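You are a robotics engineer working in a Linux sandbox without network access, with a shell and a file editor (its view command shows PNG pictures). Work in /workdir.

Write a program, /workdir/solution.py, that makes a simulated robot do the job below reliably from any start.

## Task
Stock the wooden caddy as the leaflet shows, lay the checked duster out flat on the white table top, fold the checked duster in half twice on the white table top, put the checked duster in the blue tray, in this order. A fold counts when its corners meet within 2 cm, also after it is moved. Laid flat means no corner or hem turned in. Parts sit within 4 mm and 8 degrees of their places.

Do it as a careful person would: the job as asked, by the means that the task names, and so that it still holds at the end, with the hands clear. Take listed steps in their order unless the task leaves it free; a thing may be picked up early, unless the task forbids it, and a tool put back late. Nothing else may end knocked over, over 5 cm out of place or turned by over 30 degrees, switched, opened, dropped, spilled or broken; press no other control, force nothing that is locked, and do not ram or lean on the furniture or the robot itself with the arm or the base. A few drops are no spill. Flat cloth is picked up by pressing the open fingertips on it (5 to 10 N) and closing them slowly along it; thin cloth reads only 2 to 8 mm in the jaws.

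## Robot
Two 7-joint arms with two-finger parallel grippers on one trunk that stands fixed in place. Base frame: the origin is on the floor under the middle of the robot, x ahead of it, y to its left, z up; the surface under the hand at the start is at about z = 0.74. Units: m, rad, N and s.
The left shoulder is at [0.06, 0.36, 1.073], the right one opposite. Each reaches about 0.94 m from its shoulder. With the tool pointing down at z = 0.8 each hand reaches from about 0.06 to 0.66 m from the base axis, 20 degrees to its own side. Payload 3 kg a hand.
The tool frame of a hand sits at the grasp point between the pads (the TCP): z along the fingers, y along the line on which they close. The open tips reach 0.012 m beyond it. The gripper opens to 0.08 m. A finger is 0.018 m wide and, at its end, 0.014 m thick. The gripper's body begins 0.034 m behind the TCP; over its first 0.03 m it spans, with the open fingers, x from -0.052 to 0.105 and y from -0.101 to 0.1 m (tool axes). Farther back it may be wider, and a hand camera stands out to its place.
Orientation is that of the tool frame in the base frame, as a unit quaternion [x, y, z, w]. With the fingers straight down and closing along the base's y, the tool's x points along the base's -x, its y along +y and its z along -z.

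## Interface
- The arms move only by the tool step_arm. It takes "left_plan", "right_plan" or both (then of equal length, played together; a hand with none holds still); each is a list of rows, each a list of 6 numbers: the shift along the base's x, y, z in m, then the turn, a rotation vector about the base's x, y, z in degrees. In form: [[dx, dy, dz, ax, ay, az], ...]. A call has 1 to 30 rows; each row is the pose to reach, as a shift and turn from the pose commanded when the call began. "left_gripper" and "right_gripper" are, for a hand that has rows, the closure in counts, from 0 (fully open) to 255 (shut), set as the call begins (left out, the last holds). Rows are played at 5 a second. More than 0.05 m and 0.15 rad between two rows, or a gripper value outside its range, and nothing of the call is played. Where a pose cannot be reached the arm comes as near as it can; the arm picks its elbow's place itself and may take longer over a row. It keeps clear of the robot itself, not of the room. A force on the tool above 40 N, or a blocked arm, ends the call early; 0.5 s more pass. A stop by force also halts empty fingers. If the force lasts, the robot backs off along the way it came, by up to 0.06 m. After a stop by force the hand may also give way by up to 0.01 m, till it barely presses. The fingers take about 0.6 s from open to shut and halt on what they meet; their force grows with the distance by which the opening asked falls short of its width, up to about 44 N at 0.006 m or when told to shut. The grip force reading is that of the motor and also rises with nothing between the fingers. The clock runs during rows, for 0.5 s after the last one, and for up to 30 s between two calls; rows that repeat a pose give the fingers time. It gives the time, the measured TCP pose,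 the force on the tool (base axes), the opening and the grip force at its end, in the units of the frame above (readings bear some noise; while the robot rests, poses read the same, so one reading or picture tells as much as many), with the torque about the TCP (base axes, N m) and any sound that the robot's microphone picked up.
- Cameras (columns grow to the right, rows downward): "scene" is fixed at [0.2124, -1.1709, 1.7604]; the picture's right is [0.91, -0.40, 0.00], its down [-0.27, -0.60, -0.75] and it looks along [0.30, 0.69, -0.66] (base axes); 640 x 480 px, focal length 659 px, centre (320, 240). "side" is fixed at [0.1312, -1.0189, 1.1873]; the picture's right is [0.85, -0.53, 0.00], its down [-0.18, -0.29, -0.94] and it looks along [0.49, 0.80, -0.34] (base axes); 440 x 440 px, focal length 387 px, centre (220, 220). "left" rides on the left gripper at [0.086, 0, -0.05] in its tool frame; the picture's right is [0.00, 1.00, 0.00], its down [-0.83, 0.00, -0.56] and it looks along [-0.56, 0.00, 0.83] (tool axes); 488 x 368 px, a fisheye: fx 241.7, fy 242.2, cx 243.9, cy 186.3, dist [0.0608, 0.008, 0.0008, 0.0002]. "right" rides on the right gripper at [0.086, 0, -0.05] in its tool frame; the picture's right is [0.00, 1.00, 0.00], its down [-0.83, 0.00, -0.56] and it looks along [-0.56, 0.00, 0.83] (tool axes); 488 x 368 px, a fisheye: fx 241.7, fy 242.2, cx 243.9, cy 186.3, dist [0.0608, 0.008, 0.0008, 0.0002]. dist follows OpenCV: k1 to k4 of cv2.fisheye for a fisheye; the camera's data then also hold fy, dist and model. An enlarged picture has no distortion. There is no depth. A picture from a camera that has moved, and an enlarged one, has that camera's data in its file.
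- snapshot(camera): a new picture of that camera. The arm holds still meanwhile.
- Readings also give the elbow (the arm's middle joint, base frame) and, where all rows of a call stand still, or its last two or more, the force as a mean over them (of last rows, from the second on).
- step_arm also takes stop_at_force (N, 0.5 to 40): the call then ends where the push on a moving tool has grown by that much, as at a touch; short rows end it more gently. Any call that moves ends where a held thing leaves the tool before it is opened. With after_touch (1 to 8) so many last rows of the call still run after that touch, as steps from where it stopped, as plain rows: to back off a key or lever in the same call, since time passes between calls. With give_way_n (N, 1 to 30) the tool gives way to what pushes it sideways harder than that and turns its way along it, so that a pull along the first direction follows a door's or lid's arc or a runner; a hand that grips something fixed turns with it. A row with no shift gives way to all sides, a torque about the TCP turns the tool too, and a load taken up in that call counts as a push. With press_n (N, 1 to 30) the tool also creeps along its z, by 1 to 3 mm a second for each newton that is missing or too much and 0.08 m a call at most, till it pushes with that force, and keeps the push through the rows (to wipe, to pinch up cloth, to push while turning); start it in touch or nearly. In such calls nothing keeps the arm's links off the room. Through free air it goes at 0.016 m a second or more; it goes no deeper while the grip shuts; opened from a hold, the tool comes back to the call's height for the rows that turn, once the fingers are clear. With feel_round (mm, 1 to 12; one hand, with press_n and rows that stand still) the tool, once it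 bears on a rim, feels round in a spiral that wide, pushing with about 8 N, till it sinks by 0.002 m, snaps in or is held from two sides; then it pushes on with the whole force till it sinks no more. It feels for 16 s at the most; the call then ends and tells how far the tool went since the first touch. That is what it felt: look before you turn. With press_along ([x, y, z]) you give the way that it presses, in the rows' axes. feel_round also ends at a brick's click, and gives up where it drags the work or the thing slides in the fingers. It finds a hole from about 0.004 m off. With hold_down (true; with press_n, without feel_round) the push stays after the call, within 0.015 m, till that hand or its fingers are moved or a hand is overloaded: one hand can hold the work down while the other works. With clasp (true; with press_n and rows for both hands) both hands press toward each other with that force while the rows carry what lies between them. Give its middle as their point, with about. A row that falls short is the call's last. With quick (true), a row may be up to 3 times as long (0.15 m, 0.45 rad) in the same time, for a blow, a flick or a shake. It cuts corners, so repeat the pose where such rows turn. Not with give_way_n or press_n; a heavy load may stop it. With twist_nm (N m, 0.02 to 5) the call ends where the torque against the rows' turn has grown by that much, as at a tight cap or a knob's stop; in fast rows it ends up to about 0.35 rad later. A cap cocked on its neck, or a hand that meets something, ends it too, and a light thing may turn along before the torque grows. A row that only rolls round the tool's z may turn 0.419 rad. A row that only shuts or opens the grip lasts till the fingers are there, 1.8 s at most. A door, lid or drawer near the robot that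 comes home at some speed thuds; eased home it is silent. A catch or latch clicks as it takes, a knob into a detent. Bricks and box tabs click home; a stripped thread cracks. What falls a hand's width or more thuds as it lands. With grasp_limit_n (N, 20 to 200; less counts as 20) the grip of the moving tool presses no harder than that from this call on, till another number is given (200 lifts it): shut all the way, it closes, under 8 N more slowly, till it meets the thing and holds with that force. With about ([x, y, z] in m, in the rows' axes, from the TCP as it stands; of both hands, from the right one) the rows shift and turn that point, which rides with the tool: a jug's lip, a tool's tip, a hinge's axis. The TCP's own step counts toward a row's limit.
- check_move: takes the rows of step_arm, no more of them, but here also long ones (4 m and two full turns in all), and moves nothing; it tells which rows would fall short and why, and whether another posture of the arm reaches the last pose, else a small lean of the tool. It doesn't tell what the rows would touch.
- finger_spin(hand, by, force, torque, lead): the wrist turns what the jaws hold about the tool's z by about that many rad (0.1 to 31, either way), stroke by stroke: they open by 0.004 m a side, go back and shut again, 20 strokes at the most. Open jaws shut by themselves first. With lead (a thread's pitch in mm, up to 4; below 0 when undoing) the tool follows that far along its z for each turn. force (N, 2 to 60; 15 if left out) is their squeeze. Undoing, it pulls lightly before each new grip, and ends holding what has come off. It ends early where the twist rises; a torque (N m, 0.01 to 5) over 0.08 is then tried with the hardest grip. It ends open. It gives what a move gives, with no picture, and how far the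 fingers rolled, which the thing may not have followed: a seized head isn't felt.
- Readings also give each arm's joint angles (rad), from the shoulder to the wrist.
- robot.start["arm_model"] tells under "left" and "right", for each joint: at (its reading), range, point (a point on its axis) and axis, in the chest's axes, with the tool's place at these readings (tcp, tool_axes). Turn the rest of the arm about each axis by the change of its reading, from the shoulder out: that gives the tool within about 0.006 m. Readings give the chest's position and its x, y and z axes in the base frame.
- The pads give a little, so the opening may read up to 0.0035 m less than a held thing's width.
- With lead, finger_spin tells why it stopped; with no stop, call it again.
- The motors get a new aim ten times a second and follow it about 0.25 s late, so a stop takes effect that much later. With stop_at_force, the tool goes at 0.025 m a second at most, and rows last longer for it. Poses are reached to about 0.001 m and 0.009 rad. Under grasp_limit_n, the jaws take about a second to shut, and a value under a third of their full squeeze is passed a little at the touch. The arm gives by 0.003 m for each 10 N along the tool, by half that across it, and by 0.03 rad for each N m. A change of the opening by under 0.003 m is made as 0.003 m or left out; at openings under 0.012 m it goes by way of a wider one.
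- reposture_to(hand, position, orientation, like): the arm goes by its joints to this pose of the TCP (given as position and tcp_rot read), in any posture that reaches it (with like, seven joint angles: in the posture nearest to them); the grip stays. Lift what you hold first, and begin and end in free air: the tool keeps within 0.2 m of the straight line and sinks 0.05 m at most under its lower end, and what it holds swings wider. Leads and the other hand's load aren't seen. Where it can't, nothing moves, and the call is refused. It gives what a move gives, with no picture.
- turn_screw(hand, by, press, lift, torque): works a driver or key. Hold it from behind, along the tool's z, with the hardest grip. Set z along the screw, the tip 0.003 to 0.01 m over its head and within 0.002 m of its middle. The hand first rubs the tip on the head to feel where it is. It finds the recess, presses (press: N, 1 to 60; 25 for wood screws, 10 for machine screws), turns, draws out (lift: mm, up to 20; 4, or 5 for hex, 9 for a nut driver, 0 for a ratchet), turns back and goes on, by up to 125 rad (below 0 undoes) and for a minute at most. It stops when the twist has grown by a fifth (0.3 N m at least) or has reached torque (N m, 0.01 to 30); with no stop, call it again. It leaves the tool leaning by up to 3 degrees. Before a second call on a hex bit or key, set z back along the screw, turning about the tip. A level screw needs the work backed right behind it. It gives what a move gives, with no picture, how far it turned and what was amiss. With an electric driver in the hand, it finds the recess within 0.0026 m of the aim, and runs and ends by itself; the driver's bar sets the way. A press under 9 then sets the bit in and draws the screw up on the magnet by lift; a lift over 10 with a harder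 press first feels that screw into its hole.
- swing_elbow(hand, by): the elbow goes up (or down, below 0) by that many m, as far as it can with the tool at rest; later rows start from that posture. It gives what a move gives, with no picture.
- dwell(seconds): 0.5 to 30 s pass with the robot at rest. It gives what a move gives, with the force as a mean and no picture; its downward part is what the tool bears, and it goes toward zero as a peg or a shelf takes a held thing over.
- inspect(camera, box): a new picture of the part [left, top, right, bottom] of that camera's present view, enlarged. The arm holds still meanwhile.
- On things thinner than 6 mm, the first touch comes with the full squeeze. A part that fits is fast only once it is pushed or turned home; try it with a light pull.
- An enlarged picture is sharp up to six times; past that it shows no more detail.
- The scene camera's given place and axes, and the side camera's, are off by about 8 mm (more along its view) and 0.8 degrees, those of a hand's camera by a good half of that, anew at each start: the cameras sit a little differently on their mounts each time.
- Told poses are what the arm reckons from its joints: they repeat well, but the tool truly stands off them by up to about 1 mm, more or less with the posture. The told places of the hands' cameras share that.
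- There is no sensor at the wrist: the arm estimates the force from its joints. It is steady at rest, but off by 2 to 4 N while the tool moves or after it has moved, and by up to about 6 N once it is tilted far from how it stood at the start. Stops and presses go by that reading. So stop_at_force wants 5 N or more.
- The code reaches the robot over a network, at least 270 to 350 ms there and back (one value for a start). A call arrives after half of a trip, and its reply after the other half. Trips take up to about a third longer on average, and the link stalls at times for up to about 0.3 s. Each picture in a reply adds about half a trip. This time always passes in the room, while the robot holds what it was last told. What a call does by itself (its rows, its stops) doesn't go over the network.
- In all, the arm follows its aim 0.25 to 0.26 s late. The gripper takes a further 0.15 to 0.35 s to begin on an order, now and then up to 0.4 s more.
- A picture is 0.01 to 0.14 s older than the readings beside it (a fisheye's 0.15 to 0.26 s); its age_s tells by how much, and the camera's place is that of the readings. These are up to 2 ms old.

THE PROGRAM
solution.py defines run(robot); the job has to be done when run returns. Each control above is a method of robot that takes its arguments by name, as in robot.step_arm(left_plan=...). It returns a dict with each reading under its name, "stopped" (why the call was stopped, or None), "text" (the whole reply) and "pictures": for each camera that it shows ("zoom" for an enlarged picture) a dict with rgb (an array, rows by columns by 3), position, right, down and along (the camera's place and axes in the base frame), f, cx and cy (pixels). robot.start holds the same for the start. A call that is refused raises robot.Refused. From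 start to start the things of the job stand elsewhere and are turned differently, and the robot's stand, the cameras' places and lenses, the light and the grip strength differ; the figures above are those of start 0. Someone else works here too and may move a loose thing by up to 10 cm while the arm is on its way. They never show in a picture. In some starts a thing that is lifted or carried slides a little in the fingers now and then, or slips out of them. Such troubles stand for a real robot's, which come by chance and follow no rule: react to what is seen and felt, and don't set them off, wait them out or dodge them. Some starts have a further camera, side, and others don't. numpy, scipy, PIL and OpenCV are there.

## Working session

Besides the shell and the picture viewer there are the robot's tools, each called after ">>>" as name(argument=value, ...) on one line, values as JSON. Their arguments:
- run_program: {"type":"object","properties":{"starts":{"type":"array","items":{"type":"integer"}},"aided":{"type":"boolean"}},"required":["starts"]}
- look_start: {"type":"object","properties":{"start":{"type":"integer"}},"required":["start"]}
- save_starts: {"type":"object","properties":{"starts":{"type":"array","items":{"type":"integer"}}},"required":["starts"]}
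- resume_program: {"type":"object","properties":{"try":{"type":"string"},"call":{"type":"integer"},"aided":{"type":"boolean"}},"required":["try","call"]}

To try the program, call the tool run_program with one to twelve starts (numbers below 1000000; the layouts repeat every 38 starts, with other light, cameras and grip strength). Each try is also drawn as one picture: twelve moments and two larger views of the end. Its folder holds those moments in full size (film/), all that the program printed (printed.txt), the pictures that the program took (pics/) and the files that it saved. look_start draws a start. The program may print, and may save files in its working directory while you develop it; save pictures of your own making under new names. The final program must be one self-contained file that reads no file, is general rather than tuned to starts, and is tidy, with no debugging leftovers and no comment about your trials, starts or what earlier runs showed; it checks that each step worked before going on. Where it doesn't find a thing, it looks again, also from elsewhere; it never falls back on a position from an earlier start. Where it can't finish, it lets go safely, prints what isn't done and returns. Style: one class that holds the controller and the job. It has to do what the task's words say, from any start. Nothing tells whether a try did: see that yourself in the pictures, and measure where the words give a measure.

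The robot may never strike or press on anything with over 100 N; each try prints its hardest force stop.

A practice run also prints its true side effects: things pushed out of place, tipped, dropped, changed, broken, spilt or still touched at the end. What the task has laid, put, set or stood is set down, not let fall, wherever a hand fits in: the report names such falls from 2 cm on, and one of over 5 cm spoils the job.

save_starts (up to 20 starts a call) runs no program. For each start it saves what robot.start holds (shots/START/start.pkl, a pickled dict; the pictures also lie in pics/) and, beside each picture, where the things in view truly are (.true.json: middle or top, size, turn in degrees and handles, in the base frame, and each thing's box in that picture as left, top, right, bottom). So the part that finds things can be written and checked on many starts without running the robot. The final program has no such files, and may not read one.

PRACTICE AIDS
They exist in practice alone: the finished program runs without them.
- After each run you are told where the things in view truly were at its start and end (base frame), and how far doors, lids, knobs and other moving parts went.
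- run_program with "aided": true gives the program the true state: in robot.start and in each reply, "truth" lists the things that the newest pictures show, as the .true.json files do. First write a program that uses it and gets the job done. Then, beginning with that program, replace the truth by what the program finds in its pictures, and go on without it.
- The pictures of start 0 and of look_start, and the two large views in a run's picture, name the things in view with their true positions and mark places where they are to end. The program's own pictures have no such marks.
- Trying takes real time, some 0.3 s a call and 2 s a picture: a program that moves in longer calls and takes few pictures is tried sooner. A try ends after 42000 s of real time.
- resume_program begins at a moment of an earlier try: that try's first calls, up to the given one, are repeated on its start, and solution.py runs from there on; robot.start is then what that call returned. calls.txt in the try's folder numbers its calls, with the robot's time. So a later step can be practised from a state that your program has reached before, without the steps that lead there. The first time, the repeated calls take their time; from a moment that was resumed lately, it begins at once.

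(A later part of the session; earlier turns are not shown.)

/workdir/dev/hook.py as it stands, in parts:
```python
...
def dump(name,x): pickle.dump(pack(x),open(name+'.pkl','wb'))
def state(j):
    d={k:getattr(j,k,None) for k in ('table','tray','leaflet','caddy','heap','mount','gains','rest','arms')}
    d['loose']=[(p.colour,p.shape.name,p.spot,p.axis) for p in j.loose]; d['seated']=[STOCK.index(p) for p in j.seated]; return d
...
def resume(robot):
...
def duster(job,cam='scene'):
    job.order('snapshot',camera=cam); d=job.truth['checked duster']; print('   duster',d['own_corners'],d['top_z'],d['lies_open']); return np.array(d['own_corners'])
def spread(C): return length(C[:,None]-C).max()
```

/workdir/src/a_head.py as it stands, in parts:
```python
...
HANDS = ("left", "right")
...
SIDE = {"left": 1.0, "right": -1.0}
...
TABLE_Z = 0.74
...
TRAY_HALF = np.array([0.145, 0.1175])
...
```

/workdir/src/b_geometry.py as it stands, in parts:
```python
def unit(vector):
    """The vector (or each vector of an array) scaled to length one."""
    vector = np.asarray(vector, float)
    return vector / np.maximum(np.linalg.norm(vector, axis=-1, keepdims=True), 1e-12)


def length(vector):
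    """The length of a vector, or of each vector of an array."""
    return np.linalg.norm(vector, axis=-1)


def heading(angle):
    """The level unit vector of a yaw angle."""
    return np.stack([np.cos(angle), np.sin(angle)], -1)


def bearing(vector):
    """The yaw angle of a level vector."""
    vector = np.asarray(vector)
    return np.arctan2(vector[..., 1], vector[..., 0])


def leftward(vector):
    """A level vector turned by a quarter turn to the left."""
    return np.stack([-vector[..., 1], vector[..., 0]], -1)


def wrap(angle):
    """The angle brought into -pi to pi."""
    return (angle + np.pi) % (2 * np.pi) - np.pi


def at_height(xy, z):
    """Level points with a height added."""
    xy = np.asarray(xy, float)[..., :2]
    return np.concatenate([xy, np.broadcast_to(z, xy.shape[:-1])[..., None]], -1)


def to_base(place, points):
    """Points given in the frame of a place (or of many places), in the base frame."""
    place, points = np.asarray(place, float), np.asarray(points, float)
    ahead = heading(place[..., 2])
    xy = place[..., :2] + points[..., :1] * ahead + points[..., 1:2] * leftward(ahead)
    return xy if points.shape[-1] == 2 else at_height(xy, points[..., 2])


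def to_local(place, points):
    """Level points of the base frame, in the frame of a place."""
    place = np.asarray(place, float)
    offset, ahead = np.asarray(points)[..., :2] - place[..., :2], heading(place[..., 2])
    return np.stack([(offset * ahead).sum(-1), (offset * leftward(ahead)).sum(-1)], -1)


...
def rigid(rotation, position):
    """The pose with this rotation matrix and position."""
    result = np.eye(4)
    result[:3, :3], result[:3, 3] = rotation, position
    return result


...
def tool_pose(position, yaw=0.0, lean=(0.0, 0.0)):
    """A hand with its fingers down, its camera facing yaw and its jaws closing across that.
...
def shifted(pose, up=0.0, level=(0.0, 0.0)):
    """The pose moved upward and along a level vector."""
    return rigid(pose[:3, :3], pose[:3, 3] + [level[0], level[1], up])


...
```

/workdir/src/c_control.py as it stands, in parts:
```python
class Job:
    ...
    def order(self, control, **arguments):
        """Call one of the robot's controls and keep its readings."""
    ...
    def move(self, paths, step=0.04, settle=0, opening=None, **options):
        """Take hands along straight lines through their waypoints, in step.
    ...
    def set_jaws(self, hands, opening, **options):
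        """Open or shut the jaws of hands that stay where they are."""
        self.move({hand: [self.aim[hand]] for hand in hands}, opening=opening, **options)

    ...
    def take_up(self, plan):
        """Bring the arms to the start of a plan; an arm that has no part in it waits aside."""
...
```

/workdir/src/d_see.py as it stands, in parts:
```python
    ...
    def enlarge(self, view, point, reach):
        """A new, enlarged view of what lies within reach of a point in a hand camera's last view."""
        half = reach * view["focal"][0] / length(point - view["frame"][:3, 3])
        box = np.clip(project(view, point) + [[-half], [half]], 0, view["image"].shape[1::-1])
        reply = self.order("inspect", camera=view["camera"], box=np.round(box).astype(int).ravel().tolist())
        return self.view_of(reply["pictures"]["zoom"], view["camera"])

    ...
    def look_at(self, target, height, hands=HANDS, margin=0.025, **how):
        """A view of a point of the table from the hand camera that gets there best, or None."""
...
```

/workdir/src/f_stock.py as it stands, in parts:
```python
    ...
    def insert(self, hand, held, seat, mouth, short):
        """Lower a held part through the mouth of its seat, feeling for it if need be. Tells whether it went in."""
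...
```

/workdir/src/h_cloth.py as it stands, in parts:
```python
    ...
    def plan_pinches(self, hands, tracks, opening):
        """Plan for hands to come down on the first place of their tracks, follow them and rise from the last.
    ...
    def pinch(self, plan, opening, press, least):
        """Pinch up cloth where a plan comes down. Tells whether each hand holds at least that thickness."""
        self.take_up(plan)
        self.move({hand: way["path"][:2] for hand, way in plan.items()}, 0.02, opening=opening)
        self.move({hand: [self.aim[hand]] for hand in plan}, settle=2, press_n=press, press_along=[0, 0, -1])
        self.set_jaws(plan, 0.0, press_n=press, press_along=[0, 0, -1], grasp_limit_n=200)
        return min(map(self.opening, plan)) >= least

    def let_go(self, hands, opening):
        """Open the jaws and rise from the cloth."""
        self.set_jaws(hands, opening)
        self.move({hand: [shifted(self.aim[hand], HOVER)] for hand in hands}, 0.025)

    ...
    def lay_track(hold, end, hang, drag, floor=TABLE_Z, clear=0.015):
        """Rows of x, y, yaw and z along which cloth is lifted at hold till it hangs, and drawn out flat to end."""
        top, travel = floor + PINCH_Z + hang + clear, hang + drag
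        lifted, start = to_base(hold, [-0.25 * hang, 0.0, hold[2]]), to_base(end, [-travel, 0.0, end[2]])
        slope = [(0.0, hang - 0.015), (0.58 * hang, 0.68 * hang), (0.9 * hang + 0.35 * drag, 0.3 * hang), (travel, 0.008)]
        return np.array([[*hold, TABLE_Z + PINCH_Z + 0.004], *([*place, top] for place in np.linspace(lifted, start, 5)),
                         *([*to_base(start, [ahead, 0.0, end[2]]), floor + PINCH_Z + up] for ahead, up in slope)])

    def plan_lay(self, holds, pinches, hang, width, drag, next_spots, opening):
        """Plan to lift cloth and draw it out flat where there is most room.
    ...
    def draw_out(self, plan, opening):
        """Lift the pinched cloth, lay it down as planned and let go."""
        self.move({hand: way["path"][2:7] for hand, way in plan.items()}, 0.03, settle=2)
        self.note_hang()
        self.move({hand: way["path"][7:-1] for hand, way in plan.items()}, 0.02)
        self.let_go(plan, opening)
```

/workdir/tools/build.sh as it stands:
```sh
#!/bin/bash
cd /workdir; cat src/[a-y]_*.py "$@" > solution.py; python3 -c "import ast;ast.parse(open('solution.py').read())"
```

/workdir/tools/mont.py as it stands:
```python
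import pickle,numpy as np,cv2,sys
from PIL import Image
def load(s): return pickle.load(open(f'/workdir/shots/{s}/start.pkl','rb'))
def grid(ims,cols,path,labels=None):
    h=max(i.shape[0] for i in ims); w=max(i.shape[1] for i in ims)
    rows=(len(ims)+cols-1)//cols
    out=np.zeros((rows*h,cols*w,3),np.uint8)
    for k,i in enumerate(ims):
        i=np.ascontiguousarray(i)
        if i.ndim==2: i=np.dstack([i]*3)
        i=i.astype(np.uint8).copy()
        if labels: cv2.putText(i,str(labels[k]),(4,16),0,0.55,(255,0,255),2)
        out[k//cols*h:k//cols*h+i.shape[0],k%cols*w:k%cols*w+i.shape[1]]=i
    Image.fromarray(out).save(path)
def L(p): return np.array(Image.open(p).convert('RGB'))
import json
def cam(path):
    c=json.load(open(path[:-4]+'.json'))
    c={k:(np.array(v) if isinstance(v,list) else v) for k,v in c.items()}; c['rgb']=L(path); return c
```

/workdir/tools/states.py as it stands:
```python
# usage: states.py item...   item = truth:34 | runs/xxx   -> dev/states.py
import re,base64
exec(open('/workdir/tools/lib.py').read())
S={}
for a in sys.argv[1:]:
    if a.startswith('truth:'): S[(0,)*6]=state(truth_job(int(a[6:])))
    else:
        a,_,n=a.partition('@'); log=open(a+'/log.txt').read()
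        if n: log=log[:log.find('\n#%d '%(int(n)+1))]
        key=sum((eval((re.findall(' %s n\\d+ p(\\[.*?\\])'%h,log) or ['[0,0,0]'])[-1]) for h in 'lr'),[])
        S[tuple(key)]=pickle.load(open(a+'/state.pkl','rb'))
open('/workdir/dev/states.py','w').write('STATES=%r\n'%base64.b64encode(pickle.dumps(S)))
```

```bash
cd /workdir; cut -c1-200 runs/024_start34/log.txt | grep -v 'repo\|snap\|insp'; cat > tools/sq.py <<'E'
import sys,os; sys.path.insert(0,'/workdir/tools')
from mont import *
cols,size=int(sys.argv[1]),int(sys.argv[2]); ims=[]
for f in sys.argv[3:]:
    i=L(f); b=os.path.basename(f)
    i=i[60:340,90:370] if 'side' in b else i[40:440,120:520] if 'scene' in b else i[::-1,::-1]
    if i.shape[1]>i.shape[0]: m=(i.shape[1]-i.shape[0])//2; i=i[:,m:-m]
    ims.append(cv2.resize(i,(size,size),interpolation=cv2.INTER_AREA))
grid(ims,cols,'/workdir/view/a.png',[os.path.basename(f)[:-4] for f in sys.argv[3:]])
E
python3 tools/sq.py 4 350 $(ls runs/024_start34/pics/*.png | grep -v scene)
```

```text
   duster [[0.557, -0.203, 0.744], [0.845, -0.154, 0.742], [0.794, 0.259, 0.745], [0.486, 0.203, 0.743]] 0.757 0.96
  lay 1.49 ('left', 'right') [ 0.6705  0.0263 -1.3964] [ 0.6783 -0.0461 -0.9948] [np.int64(1), np.int64(3)]
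#8 149.3/14 step  l n5 p[0.8054, 0.0507, 0.7581] f[-0.6, 1.3, 1.7] w0.0484 r n5 p[0.5365, 0.0032, 0.7578] f[2.2, -1.0, -2.5] w0.0484  
#9 150.8/17 step  l n3 p[0.8047, 0.0509, 0.7551] f[-0.1, 1.8, 4.1] w0.0484 r n3 p[0.537, 0.0033, 0.7563] f[0.0, -2.4, 9.7] w0.0484  press_n 
#10 156.7/29 step  l n1 p[0.8051, 0.0504, 0.7551] f[-0.7, 1.5, 7.2] w0.0027 r n1 p[0.5373, 0.0029, 0.7564] f[1.4, -2.2, 6.1] w0.0027  press_n 
pinch True
#13 162.9/46 step  l n18 p[0.6355, 0.2689, 0.9739] f[-0.3, 1.1, 0.9] w0.0027 r n18 p[0.407, 0.12, 0.9714] f[1.3, -1.4, -0.6] w0.0023  
#15 168.6/62 step  l n21 p[0.7918, 0.0273, 0.76] f[-0.2, 0.9, 1.2] w0.0027 r n21 p[0.5631, -0.1207, 0.7576] f[1.1, 0.1, -0.1] w0.0023  
#16 170.2/66 step  l n1 p[0.7919, 0.0275, 0.7601] f[-0.4, 0.6, 1.2] w0.0398 r n1 p[0.5629, -0.1207, 0.7579] f[1.0, -0.5, -0.8] w0.0394  
#17 171.9/69 step  l n4 p[0.7925, 0.0281, 0.839] f[1.4, 2.0, 1.1] w0.0398 r n4 p[0.5629, -0.1211, 0.8368] f[1.8, -0.6, -2.8] w0.0394  
   duster [[0.443, 0.036, 0.741], [0.71, 0.196, 0.741], [0.711, 0.204, 0.745], [0.443, 0.046, 0.744]] 0.755 0.5
  lay 0.7 ('left', 'right') [0.6289 0.0328 0.5363] [0.6993 0.0408 0.4014] [np.int64(6), np.int64(1)]
#24 188.7/79 step  l n5 p[0.5874, 0.1031, 0.7584] f[-0.9, 1.0, 1.0] w0.0519 r n5 p[0.6716, -0.0377, 0.7578] f[2.6, -0.7, -0.3] w0.0526  
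#25 190.1/82 step  l n3 p[0.588, 0.1029, 0.7548] f[-1.2, 1.6, 10.8] w0.0519 r n3 p[0.6726, -0.0373, 0.7555] f[-0.5, -2.0, 10.8] w0.0526  press_n 
#26 195.9/100 step  l n1 p[0.5882, 0.1026, 0.7548] f[-0.2, 1.3, 9.9] w0.0043 r n1 p[0.6721, -0.0371, 0.7555] f[-1.6, 0.8, 9.7] w0.0055  press_n 
pinch True
#29 201.1/119 step  l n16 p[0.4492, 0.0249, 0.9206] f[1.2, -0.3, 0.7] w0.0039 r n16 p[0.5134, -0.1277, 0.9176] f[2.6, -0.3, -1.5] w0.0035  
#31 205.7/138 step  l n16 p[0.6673, 0.1172, 0.7596] f[-0.2, -0.4, 5.0] w0.0039 r n16 p[0.731, -0.0349, 0.7587] f[-1.0, -1.7, 4.9] w0.0035  
#32 208.1/145 step  l n1 p[0.6662, 0.1176, 0.758] f[-0.5, 0.2, 2.0] w0.0394 r n1 p[0.7312, -0.0347, 0.7593] f[0.7, -0.1, -1.1] w0.0398  
#33 209.8/149 step  l n4 p[0.6667, 0.117, 0.8377] f[0.6, 1.8, 0.4] w0.0398 r n4 p[0.7302, -0.0356, 0.8353] f[1.3, -0.8, -0.7] w0.0398  
   duster [[0.516, 0.073, 0.744], [0.52, 0.07, 0.742], [0.53, 0.088, 0.741], [0.518, 0.075, 0.747]] 0.758 0.26
spread 0.02073644135332773 END [0.6993 0.0408 0.4014] 0.1555934204907135 0.20407459320881735
```

View /workdir/view/a.png

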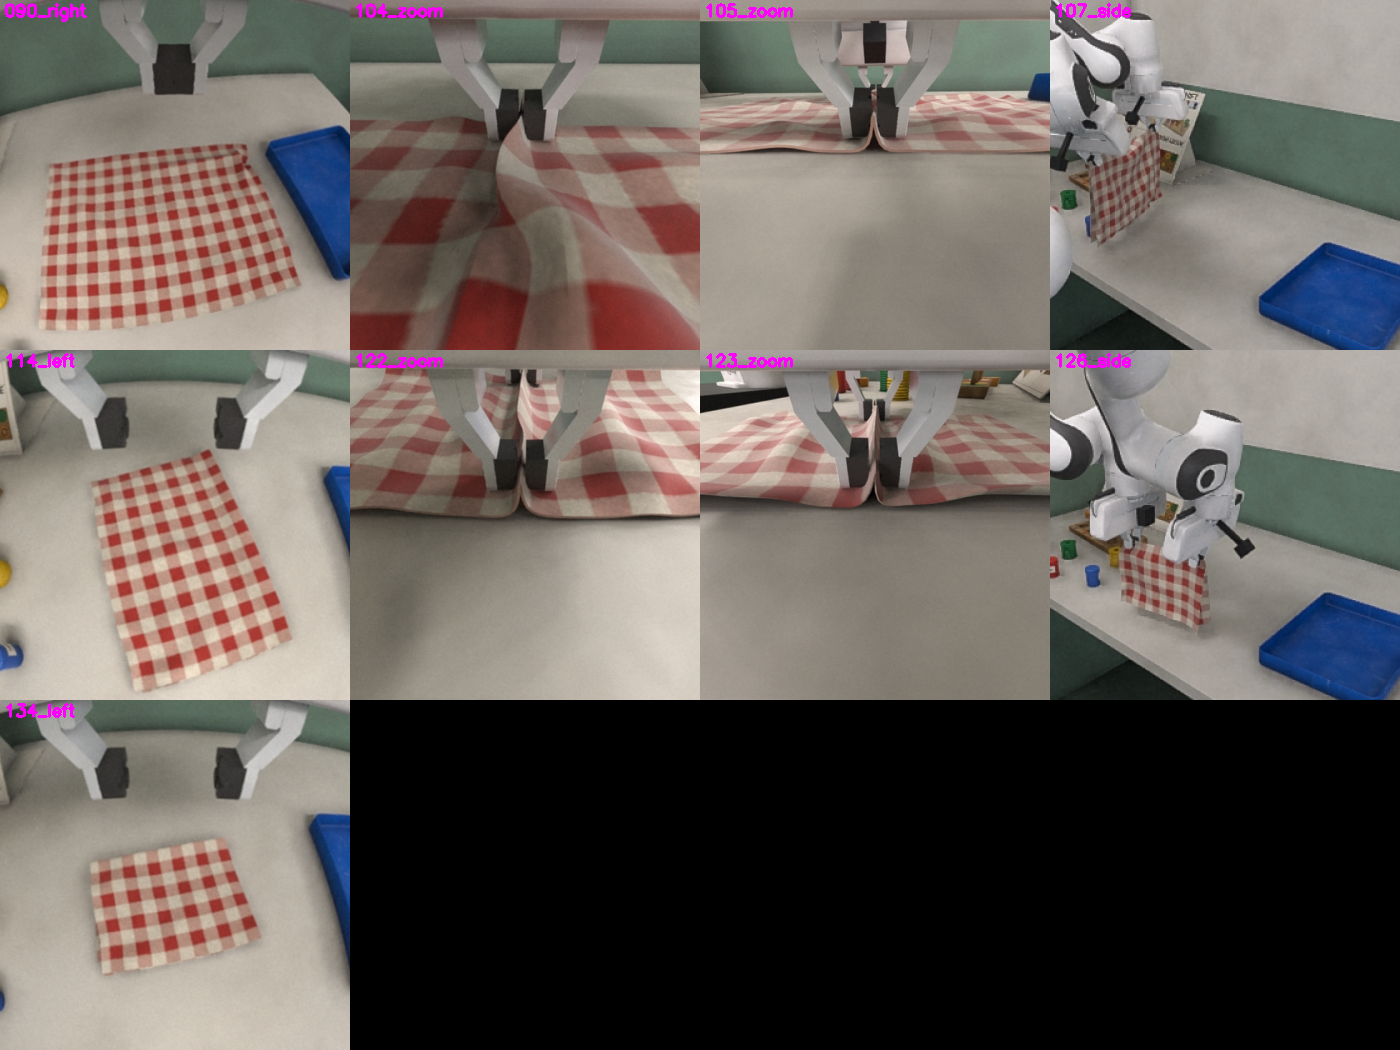

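```bash
cd /workdir; sed -n '88,96p' runs/024_start34/calls.txt | cut -c1-100; cat >> dev/hook.py <<'E'
def layers(job,yaw,tag):
    job.order('snapshot',camera='scene'); d=job.truth['checked duster']; D=np.array(d['own_corners']); R=np.c_[to_local([*D.mean(0)[:2],yaw],D),D[:,2]-D[:,2].mean()]
    print('  L',tag,np.round(R*1000).astype(int).tolist(),'adj',np.round(length(D-np.roll(D,-1,0))*1000),'max %.0f'%(1000*spread(D)),d['top_z'],d['lies_open']); return D
E
cat > dev/c2.py <<'E'
def run(robot):
    job=resume(robot)
    try:
        D=duster(job); end=[ 0.6783,-0.0461,-0.9948]; hang=0.207
        L=to_local(end,D); l,r=D[L[:,1]>0,:2].mean(0),D[L[:,1]<0,:2].mean(0); n=-leftward(unit(l-r))*(hang-0.003); C=np.array([l,r,r+n,l+n]); inset=0.02
        a,b=(C[0]+C[1])/2,(C[2]+C[3])/2; w=length(a-b); hang=(length(C[0]-C[1])+length(C[2]-C[3]))/4
        holds=[np.array([*(a+b)/2,bearing(a-b)+s*np.pi/2]) for s in (1,-1)]
        P=np.array([[0,w/2-inset,np.pi/2],[0,inset-w/2,np.pi/2]])
        plan,end=job.plan_lay(holds,P,hang,w,0.08,np.array([[-0.03,0]]),0.052)
        layers(job,0.536,'before')
        print('pinch',job.pinch(plan,0.046,10,0.0015)); layers(job,0.536,'pinched')
        job.move({hand: way["path"][2:7] for hand, way in plan.items()}, 0.03, settle=2); layers(job,end[2],'hang')
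        for h in plan: job.order('inspect',camera=h,box=[184,168,304,288])
        d=heading(end[2])
        for tilt,up in ((0,0),(0.6,0.012),(0.95,0.048)):
            Rm=Rotation.from_rotvec(tilt*at_height(leftward(d),0)).as_matrix()
            def tl(p,k): return rigid(Rm@p[:3,:3],[*p[:2,3],max(p[2,3],0.762+up)]) if k>0 else p
            job.move({hand: [tl(p,k) for k,p in enumerate(way["path"][7:-1])] for hand, way in plan.items()}, 0.02); layers(job,end[2],'laid %s'%tilt)
            job.order('inspect',camera='left',box=[124,108,364,348])
            if tilt<0.9:
                job.move({hand: [way["path"][9],way["path"][8],way["path"][6]] for hand, way in plan.items()}, 0.03, settle=2); layers(job,end[2],'hang')
        job.set_jaws(plan,0.025); layers(job,end[2],'opened'); job.order('inspect',camera='left',box=[124,108,364,348])
        job.move({h:[shifted(job.aim[h],0.0,0.03*d),shifted(job.aim[h],0.06,0.05*d)] for h in plan},0.015); layers(job,end[2],'free')
        v=job.look_at(to_base(end,[-hang/2,0]),0.3); job.enlarge(v,at_height(to_base(end,[-hang/2,0]),0.745),0.15)
    except Exception: traceback.print_exc(file=sys.stdout)
    dump('state',state(job))
E
tools/build.sh dev/hook.py dev/states.py dev/c2.py
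```

```text
88 171.9 s step_arm
89 174.8 s reposture_to
90 177.1 s reposture_to
91 177.5 s snapshot
92 178.1 s snapshot
93 182.6 s reposture_to
94 186.2 s reposture_to
95 188.7 s step_arm
96 190.1 s step_arm
```

>>> resume_program(try="024_start34", call=92, aided=true)

```text
start 34: the program ran to its end; ended at 213 s after 18 calls; force stops 0; side effects: sk cloth is still touched; picture: runs/025_start34/film.png
truly, at the start (base frame, m): wooden caddy middle [0.583, 0.498, 0.78], turned -84.0 degrees; white sleeving spool middle [0.422, 0.678, 0.762], turned 2.0 degrees; red sleeving spool middle [0.338, 0.407, 0.762], turned 130.0 degrees; yellow sleeving spool middle [0.523, 0.293, 0.762], turned 134.0 degrees; green sleeving spool middle [0.435, 0.422, 0.762], turned 30.0 degrees; blue terminal pot middle [0.426, 0.219, 0.764], turned 130.0 degrees; red terminal pot middle [0.356, 0.329, 0.764], turned -94.0 degrees; yellow terminal pot middle [0.347, 0.612, 0.764], turned -7.0 degrees; amber tape roll middle [0.303, 0.492, 0.749], turned 161.0 degrees; amber tape roll middle [0.389, 0.544, 0.749], turned -90.0 degrees; amber tape roll middle [0.62, 0.704, 0.749], turned -160.0 degrees; checked duster middle [0.631, 0.011, 0.766], its own corners [[0.51, 0.058, 0.741], [0.594, 0.01, 0.741], [0.739, -0.057, 0.741], [0.566, -0.049, 0.743]], 21% lying open; white table top top [0.691, 0.121, 0.74], turned -77.0 degrees; tray top [0.722, -0.334, 0.744], turned -72.0 degrees
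truly, at the end (base frame, m): wooden caddy middle [0.583, 0.498, 0.78], turned -84.0 degrees; white sleeving spool middle [0.422, 0.678, 0.762], turned 2.0 degrees; red sleeving spool middle [0.338, 0.407, 0.762], turned 130.0 degrees; yellow sleeving spool middle [0.523, 0.293, 0.762], turned 134.0 degrees; green sleeving spool middle [0.435, 0.422, 0.762], turned 30.0 degrees; blue terminal pot middle [0.424, 0.219, 0.764], turned 130.0 degrees; red terminal pot middle [0.356, 0.329, 0.764], turned -94.0 degrees; yellow terminal pot middle [0.347, 0.612, 0.764], turned -7.0 degrees; amber tape roll middle [0.303, 0.492, 0.749], turned 161.0 degrees; amber tape roll middle [0.389, 0.544, 0.749], turned -90.0 degrees; amber tape roll middle [0.62, 0.704, 0.749], turned -160.0 degrees; checked duster middle [0.585, 0.001, 0.753], its own corners [[0.481, 0.072, 0.744], [0.486, 0.065, 0.742], [0.497, 0.079, 0.741], [0.482, 0.073, 0.746]], 23% lying open; white table top top [0.691, 0.121, 0.74], turned -77.0 degrees; tray top [0.722, -0.339, 0.744], turned -73.0 degrees; blue tray middle [0.722, -0.339, 0.757], turned -73.0 degrees
```

```bash
cd /workdir; R=$(ls -d runs/*|tail -n1); cut -c1-200 $R/log.txt | grep -v '^#'; grep step $R/log.txt | sed -n '3,4p' | cut -c1-170; python3 tools/sq.py 4 350 $(ls $R/pics/*zoom.png)
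```

```text
   duster [[0.443, 0.036, 0.741], [0.71, 0.196, 0.741], [0.711, 0.204, 0.745], [0.443, 0.046, 0.744]] 0.755 0.5
  lay 0.7 ('left', 'right') [0.6289 0.0328 0.5363] [0.6993 0.0408 0.4014] [np.int64(6), np.int64(1)]
  L before [[-158, -4, -2], [153, -3, -2], [158, 3, 2], [-153, 4, 1]] adj [311.   9. 311.  10.] max 316 0.755 0.5
pinch True
  L pinched [[-142, -5, -1], [136, -2, -1], [139, 5, 1], [-133, 2, 2]] adj [279.   7. 272.  12.] max 282 0.762 0.45
  L hang [[-3, 0, -4], [3, -9, -4], [17, 3, -1], [-16, 6, 10]] adj [11. 19. 35. 20.] max 35 0.927 0.07
  L laid 0 [[-8, -1, 1], [0, -5, -1], [10, 5, -2], [-3, 1, 3]] adj [ 9. 15. 14.  6.] max 19 0.768 0.24
  L hang [[-6, 1, -3], [2, -7, -3], [14, 3, 1], [-10, 4, 7]] adj [12. 16. 25. 11.] max 25 0.927 0.07
Traceback (most recent call last):
  File "solution.py", line 1666, in run
    job.move({hand: [tl(p,k) for k,p in enumerate(way["path"][7:-1])] for hand, way in plan.items()}, 0.02); layers(job,end[2],'laid %s'%tilt)
    ~~~~~~~~^^^^^^^^^^^^^^^^^^^^^^^^^^^^^^^^^^^^^^^^^^^^^^^^^^^^^^^^^^^^^^^^^^^^^^^^^^^^^^^^^^^^^^^^^^^^^^^
  File "solution.py", line 478, in move
    raise RuntimeError(reply["stopped"] or "a pose was out of reach")
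RuntimeError: a pose was out of reach
#7 194.0/25 step  l n1 p[0.5887, 0.1025, 0.7547] f[0.5, 0.2, 9.2] w0.0035 r n1 p[0.6724, -0.0367, 0.7558] f[-1.5, -0.7, 9.9] w0.0039  press_n 
#9 198.6/46 step  l n16 p[0.4487, 0.0242, 0.9205] f[2.5, -2.7, -0.1] w0.0031 r n16 p[0.5123, -0.1269, 0.918] f[0.1, 3.7, -0.3] w0.0035  
```

View /workdir/view/a.png

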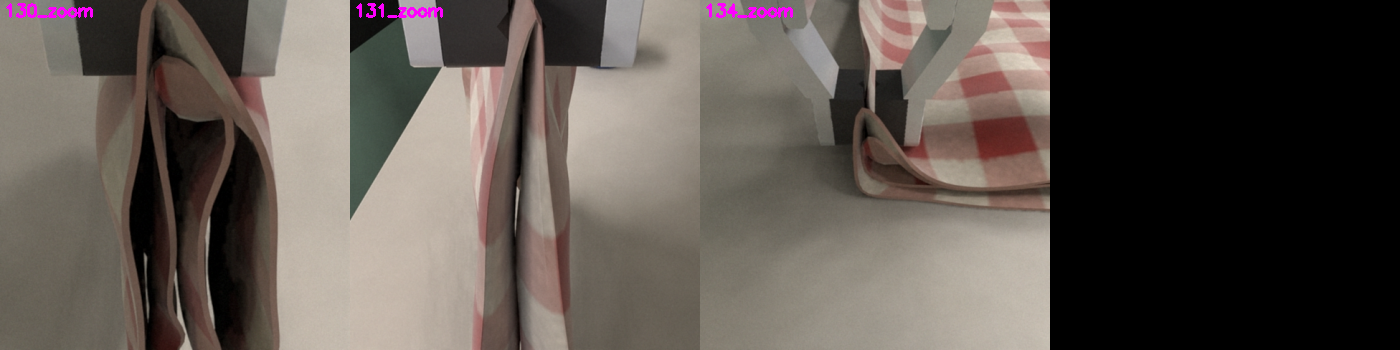

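```bash
cd /workdir; tail -n 2 runs/024_start34/calls.txt; cat > dev/c3.py <<'E'
def run(robot):
    job=resume(robot); job.note_hang=lambda:(job.order('snapshot',camera='side'),layers(job,0,'hang'),job.order('inspect',camera='right',box=[84,48,404,368]))
    try:
        yaw=0.4014; D=layers(job,yaw,'before')
        mid=to_base([*D[3,:2],yaw],[0.0785,-0.103]); inset=0.032; hang=0.157-inset
        hold=np.array([*to_base([*mid,yaw],[0.0785-inset,0]),yaw]); print(mid,hold)
        best=None
        for k in range(4):
            ey=job.tray[2]+k*np.pi/2; ey=yaw+wrap(ey-yaw); half=TRAY_HALF[k%2]
            end=np.array([*to_base([*job.tray[:2],ey],[half-0.022-inset,0]),ey]); drag=2*half-0.022-0.157-0.025
            plan=job.plan_pinches(['right'],[job.lay_track(hold,end,hang,drag,TABLE_Z+0.004,0.06)],0.048)
            print(k,end,drag,plan and plan['right']['cost'])
            if plan and k%2==0 and best is None: best=plan,end
        plan,end=best
        print('pinch',job.pinch(plan,0.048,10,0.0015)); layers(job,yaw,'pinched'); job.order('inspect',camera='right',box=[84,48,404,368])
        job.draw_out(plan,0.048); layers(job,end[2],'free')
        v=job.look_at(job.tray[:2],0.3); job.enlarge(v,at_height(job.tray,0.745),0.17)
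    except Exception: traceback.print_exc(file=sys.stdout)
    dump('state',state(job))
E
tools/build.sh dev/hook.py dev/states.py dev/c3.py
```

```text
108 218.3 s snapshot
109 218.9 s snapshot
```

>>> resume_program(try="024_start34", call=109, aided=true)

```text
start 34: the program ran to its end; ended at 257 s after 20 calls; force stops 0; side effects: none; picture: runs/026_start34/film.png
truly, at the start (base frame, m): wooden caddy middle [0.583, 0.498, 0.78], turned -84.0 degrees; white sleeving spool middle [0.422, 0.678, 0.762], turned 2.0 degrees; red sleeving spool middle [0.338, 0.407, 0.762], turned 130.0 degrees; yellow sleeving spool middle [0.523, 0.293, 0.762], turned 134.0 degrees; green sleeving spool middle [0.435, 0.422, 0.762], turned 30.0 degrees; blue terminal pot middle [0.426, 0.219, 0.764], turned 130.0 degrees; red terminal pot middle [0.356, 0.329, 0.764], turned -94.0 degrees; yellow terminal pot middle [0.347, 0.612, 0.764], turned -7.0 degrees; amber tape roll middle [0.303, 0.492, 0.749], turned 161.0 degrees; amber tape roll middle [0.389, 0.544, 0.749], turned -90.0 degrees; amber tape roll middle [0.62, 0.704, 0.749], turned -160.0 degrees; checked duster middle [0.631, 0.011, 0.766], its own corners [[0.51, 0.058, 0.741], [0.594, 0.01, 0.741], [0.739, -0.057, 0.741], [0.566, -0.049, 0.743]], 21% lying open; white table top top [0.691, 0.121, 0.74], turned -77.0 degrees; tray top [0.722, -0.334, 0.744], turned -72.0 degrees
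truly, at the end (base frame, m): wooden caddy middle [0.583, 0.498, 0.78], turned -84.0 degrees; white sleeving spool middle [0.422, 0.678, 0.762], turned 2.0 degrees; red sleeving spool middle [0.338, 0.407, 0.762], turned 130.0 degrees; yellow sleeving spool middle [0.523, 0.293, 0.762], turned 134.0 degrees; green sleeving spool middle [0.435, 0.422, 0.762], turned 30.0 degrees; blue terminal pot middle [0.424, 0.219, 0.764], turned 130.0 degrees; red terminal pot middle [0.356, 0.329, 0.764], turned -94.0 degrees; yellow terminal pot middle [0.347, 0.612, 0.764], turned -7.0 degrees; amber tape roll middle [0.303, 0.492, 0.749], turned 161.0 degrees; amber tape roll middle [0.389, 0.544, 0.749], turned -90.0 degrees; amber tape roll middle [0.62, 0.704, 0.749], turned -160.0 degrees; checked duster middle [0.762, -0.318, 0.757], its own corners [[0.659, -0.281, 0.745], [0.686, -0.256, 0.745], [0.743, -0.357, 0.75], [0.662, -0.274, 0.745]], 20% lying open; white table top top [0.691, 0.121, 0.74], turned -77.0 degrees; tray top [0.722, -0.339, 0.744], turned -73.0 degrees; blue tray middle [0.722, -0.339, 0.757], turned -73.0 degrees
```

```bash
cd /workdir; R=$(ls -d runs/*|tail -n1); cut -c1-200 $R/log.txt | grep -v 'repo\|snap\|insp';  python3 tools/sq.py 4 350 $(ls $R/pics/*.png | grep 'zoom\|side')
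```

```text
  L before [[-6, -1, 1], [-3, -6, -1], [13, 7, -2], [-3, 0, 4]] adj [ 5. 21. 19.  4.] max 21 0.758 0.26
[0.6305 0.0109] [0.6733 0.029  0.4014]
0 [ 0.8085 -0.3059  0.3142] 0.08599999999999997 0.04669977056535572
1 [ 0.7024 -0.2736  1.885 ] 0.030999999999999993 0.04669977056535572
2 [ 0.6355 -0.3621  3.4558] 0.08599999999999997 0.04669977056535572
3 [ 0.7416 -0.3944 -1.2566] 0.030999999999999993 0.04669977056535572
#5 231.1/9 step  r n5 p[0.6729, 0.0293, 0.7586] f[-0.1, -0.8, -2.8] w0.0476  
#6 232.6/15 step  r n3 p[0.6746, 0.0304, 0.7553] f[-2.9, -2.4, 14.4] w0.0476  press_n 
#7 235.8/26 step  r n1 p[0.6747, 0.0305, 0.7555] f[-0.7, -2.1, 10.2] w0.0043  press_n 
pinch True
  L pinched [[-5, 0, 2], [-3, -5, 0], [8, 7, -4], [1, -2, 3]] adj [ 5. 16. 13.  6.] max 16 0.777 0.23
#10 242.7/55 step  r n25 p[0.6061, -0.3729, 0.9356] f[2.5, -2.4, -2.5] w0.0043  
  L hang [[-28, 2, 11], [1, 11, -5], [60, -12, -29], [-34, 0, 24]] adj [ 34.  68. 109.  14.] max 109 0.938 0.1
#14 248.5/82 step  r n17 p[0.8073, -0.3076, 0.7613] f[0.0, 0.1, 4.9] w0.0043  
#15 250.9/93 step  r n1 p[0.8078, -0.3074, 0.7624] f[1.4, -0.8, 0.1] w0.0476  
#16 252.6/98 step  r n4 p[0.8065, -0.3078, 0.8386] f[0.7, -0.5, -1.8] w0.0476  
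  L free [[-24, 19, -1], [10, 35, -1], [33, -79, 4], [-19, 25, -1]] adj [ 37. 116. 116.   8.] max 116 0.79 0.2
```

View /workdir/view/a.png

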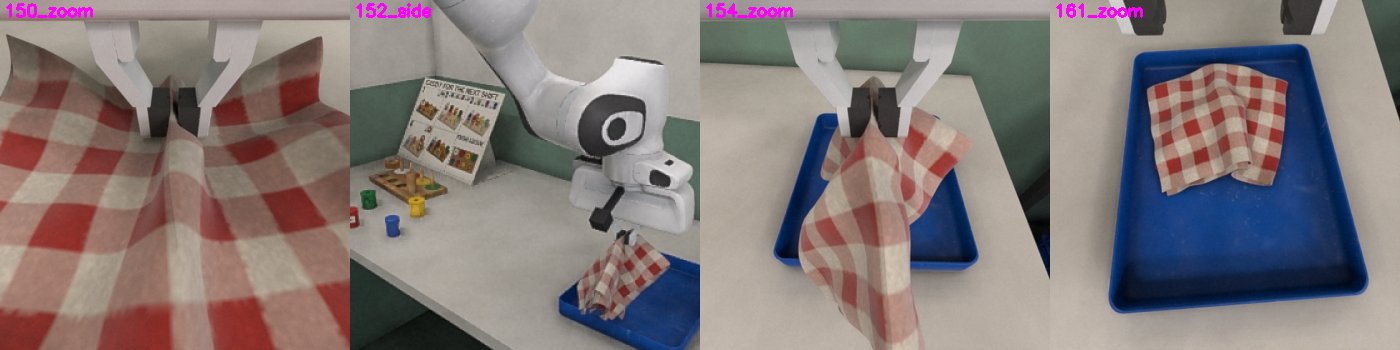

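```bash
cd /workdir; sed -i 's/TABLE_Z+0.004,0.06)\]/TABLE_Z+0.004,0.06)+[0,0,np.pi\/2,0]]/' dev/c3.py; tools/build.sh dev/hook.py dev/states.py dev/c3.py
```

```text
(no output)
```

>>> resume_program(try="024_start34", call=109, aided=true)

```text
start 34: the program ran to its end; ended at 260 s after 20 calls; force stops 0; side effects: none; picture: runs/027_start34/film.png
truly, at the start (base frame, m): wooden caddy middle [0.583, 0.498, 0.78], turned -84.0 degrees; white sleeving spool middle [0.422, 0.678, 0.762], turned 2.0 degrees; red sleeving spool middle [0.338, 0.407, 0.762], turned 130.0 degrees; yellow sleeving spool middle [0.523, 0.293, 0.762], turned 134.0 degrees; green sleeving spool middle [0.435, 0.422, 0.762], turned 30.0 degrees; blue terminal pot middle [0.426, 0.219, 0.764], turned 130.0 degrees; red terminal pot middle [0.356, 0.329, 0.764], turned -94.0 degrees; yellow terminal pot middle [0.347, 0.612, 0.764], turned -7.0 degrees; amber tape roll middle [0.303, 0.492, 0.749], turned 161.0 degrees; amber tape roll middle [0.389, 0.544, 0.749], turned -90.0 degrees; amber tape roll middle [0.62, 0.704, 0.749], turned -160.0 degrees; checked duster middle [0.631, 0.011, 0.766], its own corners [[0.51, 0.058, 0.741], [0.594, 0.01, 0.741], [0.739, -0.057, 0.741], [0.566, -0.049, 0.743]], 21% lying open; white table top top [0.691, 0.121, 0.74], turned -77.0 degrees; tray top [0.722, -0.334, 0.744], turned -72.0 degrees
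truly, at the end (base frame, m): wooden caddy middle [0.583, 0.498, 0.78], turned -84.0 degrees; white sleeving spool middle [0.422, 0.678, 0.762], turned 2.0 degrees; red sleeving spool middle [0.338, 0.407, 0.762], turned 130.0 degrees; yellow sleeving spool middle [0.523, 0.293, 0.762], turned 134.0 degrees; green sleeving spool middle [0.435, 0.422, 0.762], turned 30.0 degrees; blue terminal pot middle [0.424, 0.219, 0.764], turned 130.0 degrees; red terminal pot middle [0.356, 0.329, 0.764], turned -94.0 degrees; yellow terminal pot middle [0.347, 0.612, 0.764], turned -7.0 degrees; amber tape roll middle [0.303, 0.492, 0.749], turned 161.0 degrees; amber tape roll middle [0.389, 0.544, 0.749], turned -90.0 degrees; amber tape roll middle [0.62, 0.704, 0.749], turned -160.0 degrees; checked duster middle [0.717, -0.334, 0.758], its own corners [[0.644, -0.309, 0.747], [0.658, -0.296, 0.747], [0.684, -0.289, 0.745], [0.654, -0.273, 0.745]], 19% lying open; white table top top [0.691, 0.121, 0.74], turned -77.0 degrees; tray top [0.722, -0.339, 0.744], turned -73.0 degrees; blue tray middle [0.722, -0.339, 0.757], turned -73.0 degrees
```

```bash
cd /workdir; R=$(ls -d runs/*|tail -n1); cut -c1-200 $R/log.txt | grep -v 'repo\|snap\|insp';  python3 tools/sq.py 4 350 $(ls $R/pics/*.png | grep 'zoom\|side')
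```

```text
  L before [[-6, -1, 1], [-3, -6, -1], [13, 7, -2], [-3, 0, 4]] adj [ 5. 21. 19.  4.] max 21 0.758 0.26
[0.6305 0.0109] [0.6733 0.029  0.4014]
0 [ 0.8085 -0.3059  0.3142] 0.08599999999999997 0.4531774239967976
1 [ 0.7024 -0.2736  1.885 ] 0.030999999999999993 0.4532159329775808
2 [ 0.6355 -0.3621  3.4558] 0.08599999999999997 0.4571357840736098
3 [ 0.7416 -0.3944 -1.2566] 0.030999999999999993 0.45321454250980475
#5 229.6/6 step  r n5 p[0.6739, 0.0292, 0.7584] f[1.3, -0.8, -0.4] w0.0476  
#6 231.1/10 step  r n3 p[0.6753, 0.0297, 0.756] f[-1.8, -1.4, 9.8] w0.0476  press_n 
#7 236.9/30 step  r n1 p[0.6761, 0.0306, 0.7562] f[1.5, 0.0, 10.1] w0.0035  press_n 
pinch True
  L pinched [[-7, 0, 1], [-6, -3, -1], [9, 8, -2], [4, -5, 4]] adj [ 4. 19. 15. 12.] max 19 0.77 0.23
#10 243.8/52 step  r n25 p[0.6056, -0.3724, 0.9359] f[0.0, -2.7, -1.2] w0.0023  
  L hang [[2, 4, 9], [9, 2, -16], [33, -20, -22], [-45, 14, 30]] adj [ 26.  33. 100.  52.] max 100 0.939 0.11
#14 249.8/73 step  r n17 p[0.8064, -0.3069, 0.7604] f[-0.4, -0.9, 2.8] w0.0023  
  MOVED checked duster [0.734, -0.327, 0.758] [0.717, -0.334, 0.758] None None tilt None
#15 252.4/82 step  r n1 p[0.8064, -0.3068, 0.7614] f[0.7, -0.7, -1.3] w0.0476  
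#16 254.1/86 step  r n4 p[0.8058, -0.3077, 0.8382] f[0.6, -1.0, -0.6] w0.0476  
  L free [[-21, -11, 1], [-3, -3, 1], [24, -5, -1], [0, 20, -1]] adj [19. 27. 34. 37.] max 45 0.797 0.19
```

View /workdir/view/a.png

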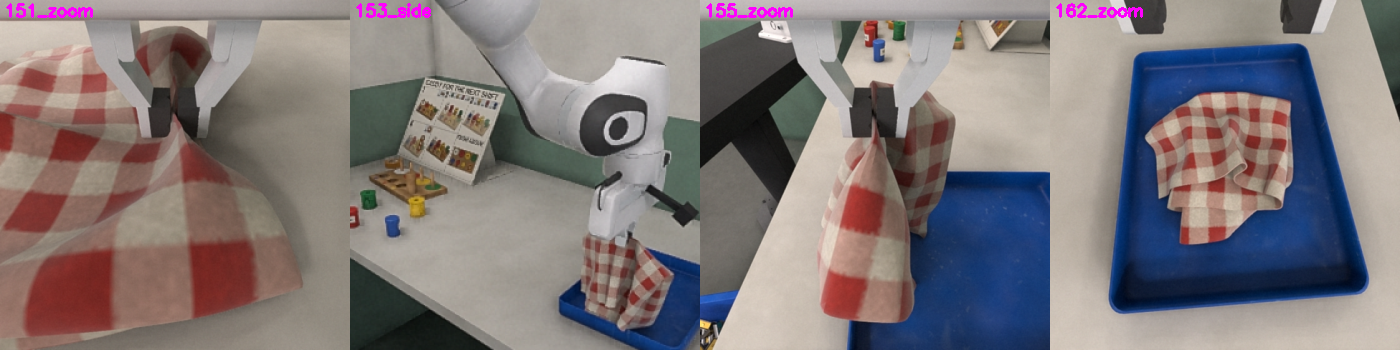

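```bash
cd /workdir; cat > dev/c4.py <<'E'
def run(robot):
    job=resume(robot)
    def pics():
        for h in HANDS: job.order('inspect',camera=h,box=[144,98,344,298])
    try:
        yaw=0.4014; D=layers(job,yaw,'before'); end=np.array([0.6993,0.0408,yaw]); d=heading(yaw); o=0.036
        def at(x,z,tilt):
            R=Rotation.from_rotvec(tilt*at_height(leftward(d),0)).as_matrix(); out={}
            for h,lean in (('left',0.1),('right',0.1)):
                y=yaw-SIDE[h]*np.pi/2; T=tool_pose([0,0,0],y,lean*heading(y)); 
                tip=R@(at_height(d*o/2,0)+T[:3,2]*0.012)
                out[h]=[rigid(R@T[:3,:3],to_base(end,[x,SIDE[h]*0.084,0.7425+z])-tip)]
            return out
        plan=job.plan({h:[(0,[shifted(p[0],0.08),p[0]])] for h,p in at(0.018,0.005,0.3).items()},o,0.002); job.take_up(plan)
        job.move({h:w['path'] for h,w in plan.items()},0.02,opening=o); pics()
        job.move(at(0.003,0.005,0.3),0.005); pics()
        job.move(at(-0.008,0.011,0.3),0.005); pics()
        job.move(at(0.0,0.004,0.1),0.005); 
        job.set_jaws(HANDS,0.0); pics(); layers(job,yaw,'pinched')
        job.move({h:[shifted(job.aim[h],0.17,-0.06*d)] for h in HANDS},0.03,settle=3); layers(job,yaw,'hang'); pics()
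        job.move({h:[shifted(job.aim[h],z-0.17,x*d) for x,z in ((-0.1,0.17),(-0.1,0.14),(-0.01,0.105),(0.06,0.047),(0.11,0.004))] for h in HANDS},0.02); layers(job,yaw,'laid')
        job.let_go(HANDS,0.04); layers(job,yaw,'free')
    except Exception: traceback.print_exc(file=sys.stdout)
E
tools/build.sh dev/hook.py dev/states.py dev/c4.py
```

```text
(no output)
```

>>> resume_program(try="024_start34", call=109, aided=true)

```text
start 34: the program ran to its end; ended at 220 s after 1 calls; force stops 0; side effects: none; picture: runs/028_start34/film.png
truly, at the start (base frame, m): wooden caddy middle [0.583, 0.498, 0.78], turned -84.0 degrees; white sleeving spool middle [0.422, 0.678, 0.762], turned 2.0 degrees; red sleeving spool middle [0.338, 0.407, 0.762], turned 130.0 degrees; yellow sleeving spool middle [0.523, 0.293, 0.762], turned 134.0 degrees; green sleeving spool middle [0.435, 0.422, 0.762], turned 30.0 degrees; blue terminal pot middle [0.426, 0.219, 0.764], turned 130.0 degrees; red terminal pot middle [0.356, 0.329, 0.764], turned -94.0 degrees; yellow terminal pot middle [0.347, 0.612, 0.764], turned -7.0 degrees; amber tape roll middle [0.303, 0.492, 0.749], turned 161.0 degrees; amber tape roll middle [0.389, 0.544, 0.749], turned -90.0 degrees; amber tape roll middle [0.62, 0.704, 0.749], turned -160.0 degrees; checked duster middle [0.631, 0.011, 0.766], its own corners [[0.51, 0.058, 0.741], [0.594, 0.01, 0.741], [0.739, -0.057, 0.741], [0.566, -0.049, 0.743]], 21% lying open; white table top top [0.691, 0.121, 0.74], turned -77.0 degrees; tray top [0.722, -0.334, 0.744], turned -72.0 degrees
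truly, at the end (base frame, m): wooden caddy middle [0.583, 0.498, 0.78], turned -84.0 degrees; white sleeving spool middle [0.422, 0.678, 0.762], turned 2.0 degrees; red sleeving spool middle [0.338, 0.407, 0.762], turned 130.0 degrees; yellow sleeving spool middle [0.523, 0.293, 0.762], turned 134.0 degrees; green sleeving spool middle [0.435, 0.422, 0.762], turned 30.0 degrees; blue terminal pot middle [0.424, 0.219, 0.764], turned 130.0 degrees; red terminal pot middle [0.356, 0.329, 0.764], turned -94.0 degrees; yellow terminal pot middle [0.347, 0.612, 0.764], turned -7.0 degrees; amber tape roll middle [0.303, 0.492, 0.749], turned 161.0 degrees; amber tape roll middle [0.389, 0.544, 0.749], turned -90.0 degrees; amber tape roll middle [0.62, 0.704, 0.749], turned -160.0 degrees; checked duster middle [0.63, 0.019, 0.745], its own corners [[0.516, 0.073, 0.744], [0.52, 0.07, 0.742], [0.53, 0.088, 0.741], [0.518, 0.075, 0.747]], 26% lying open; white table top top [0.691, 0.121, 0.74], turned -77.0 degrees; tray top [0.722, -0.339, 0.744], turned -73.0 degrees; blue tray middle [0.722, -0.339, 0.757], turned -73.0 degrees
```

```bash
cd /workdir; R=$(ls -d runs/*|tail -n1); cut -c1-200 $R/log.txt | grep -v 'repo\|snap\|insp';  python3 tools/sq.py 5 300 $(ls $R/pics/*zoom.png | sed -n '1~2p') $(ls $R/pics/*zoom.png | sed -n '2~2p')
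```

```text
  L before [[-6, -1, 1], [-3, -6, -1], [13, 7, -2], [-3, 0, 4]] adj [ 5. 21. 19.  4.] max 21 0.758 0.26
Traceback (most recent call last):
  File "solution.py", line 1662, in run
    plan=job.plan({h:[(0,[shifted(p[0],0.08),p[0]])] for h,p in at(0.018,0.005,0.3).items()},o,0.002); job.take_up(plan)
                                                                                                       ~~~~~~~~~~~^^^^^^
  File "solution.py", line 705, in take_up
    if hand not in plan:
       ^^^^^^^^^^^^^^^^
TypeError: argument of type 'NoneType' is not iterablels: cannot access 'runs/028_start34/pics/*zoom.png': No such file or directory
ls: cannot access 'runs/028_start34/pics/*zoom.png': No such file or directory
Traceback (most recent call last):
  File "/workdir/tools/sq.py", line 9, in <module>
    grid(ims,cols,'/workdir/view/a.png',[os.path.basename(f)[:-4] for f in sys.argv[3:]])
    ~~~~^^^^^^^^^^^^^^^^^^^^^^^^^^^^^^^^^^^^^^^^^^^^^^^^^^^^^^^^^^^^^^^^^^^^^^^^^^^^^^^^^
  File "/workdir/tools/mont.py", line 5, in grid
    h=max(i.shape[0] for i in ims); w=max(i.shape[1] for i in ims)
ValueError: max() iterable argument is empty
```

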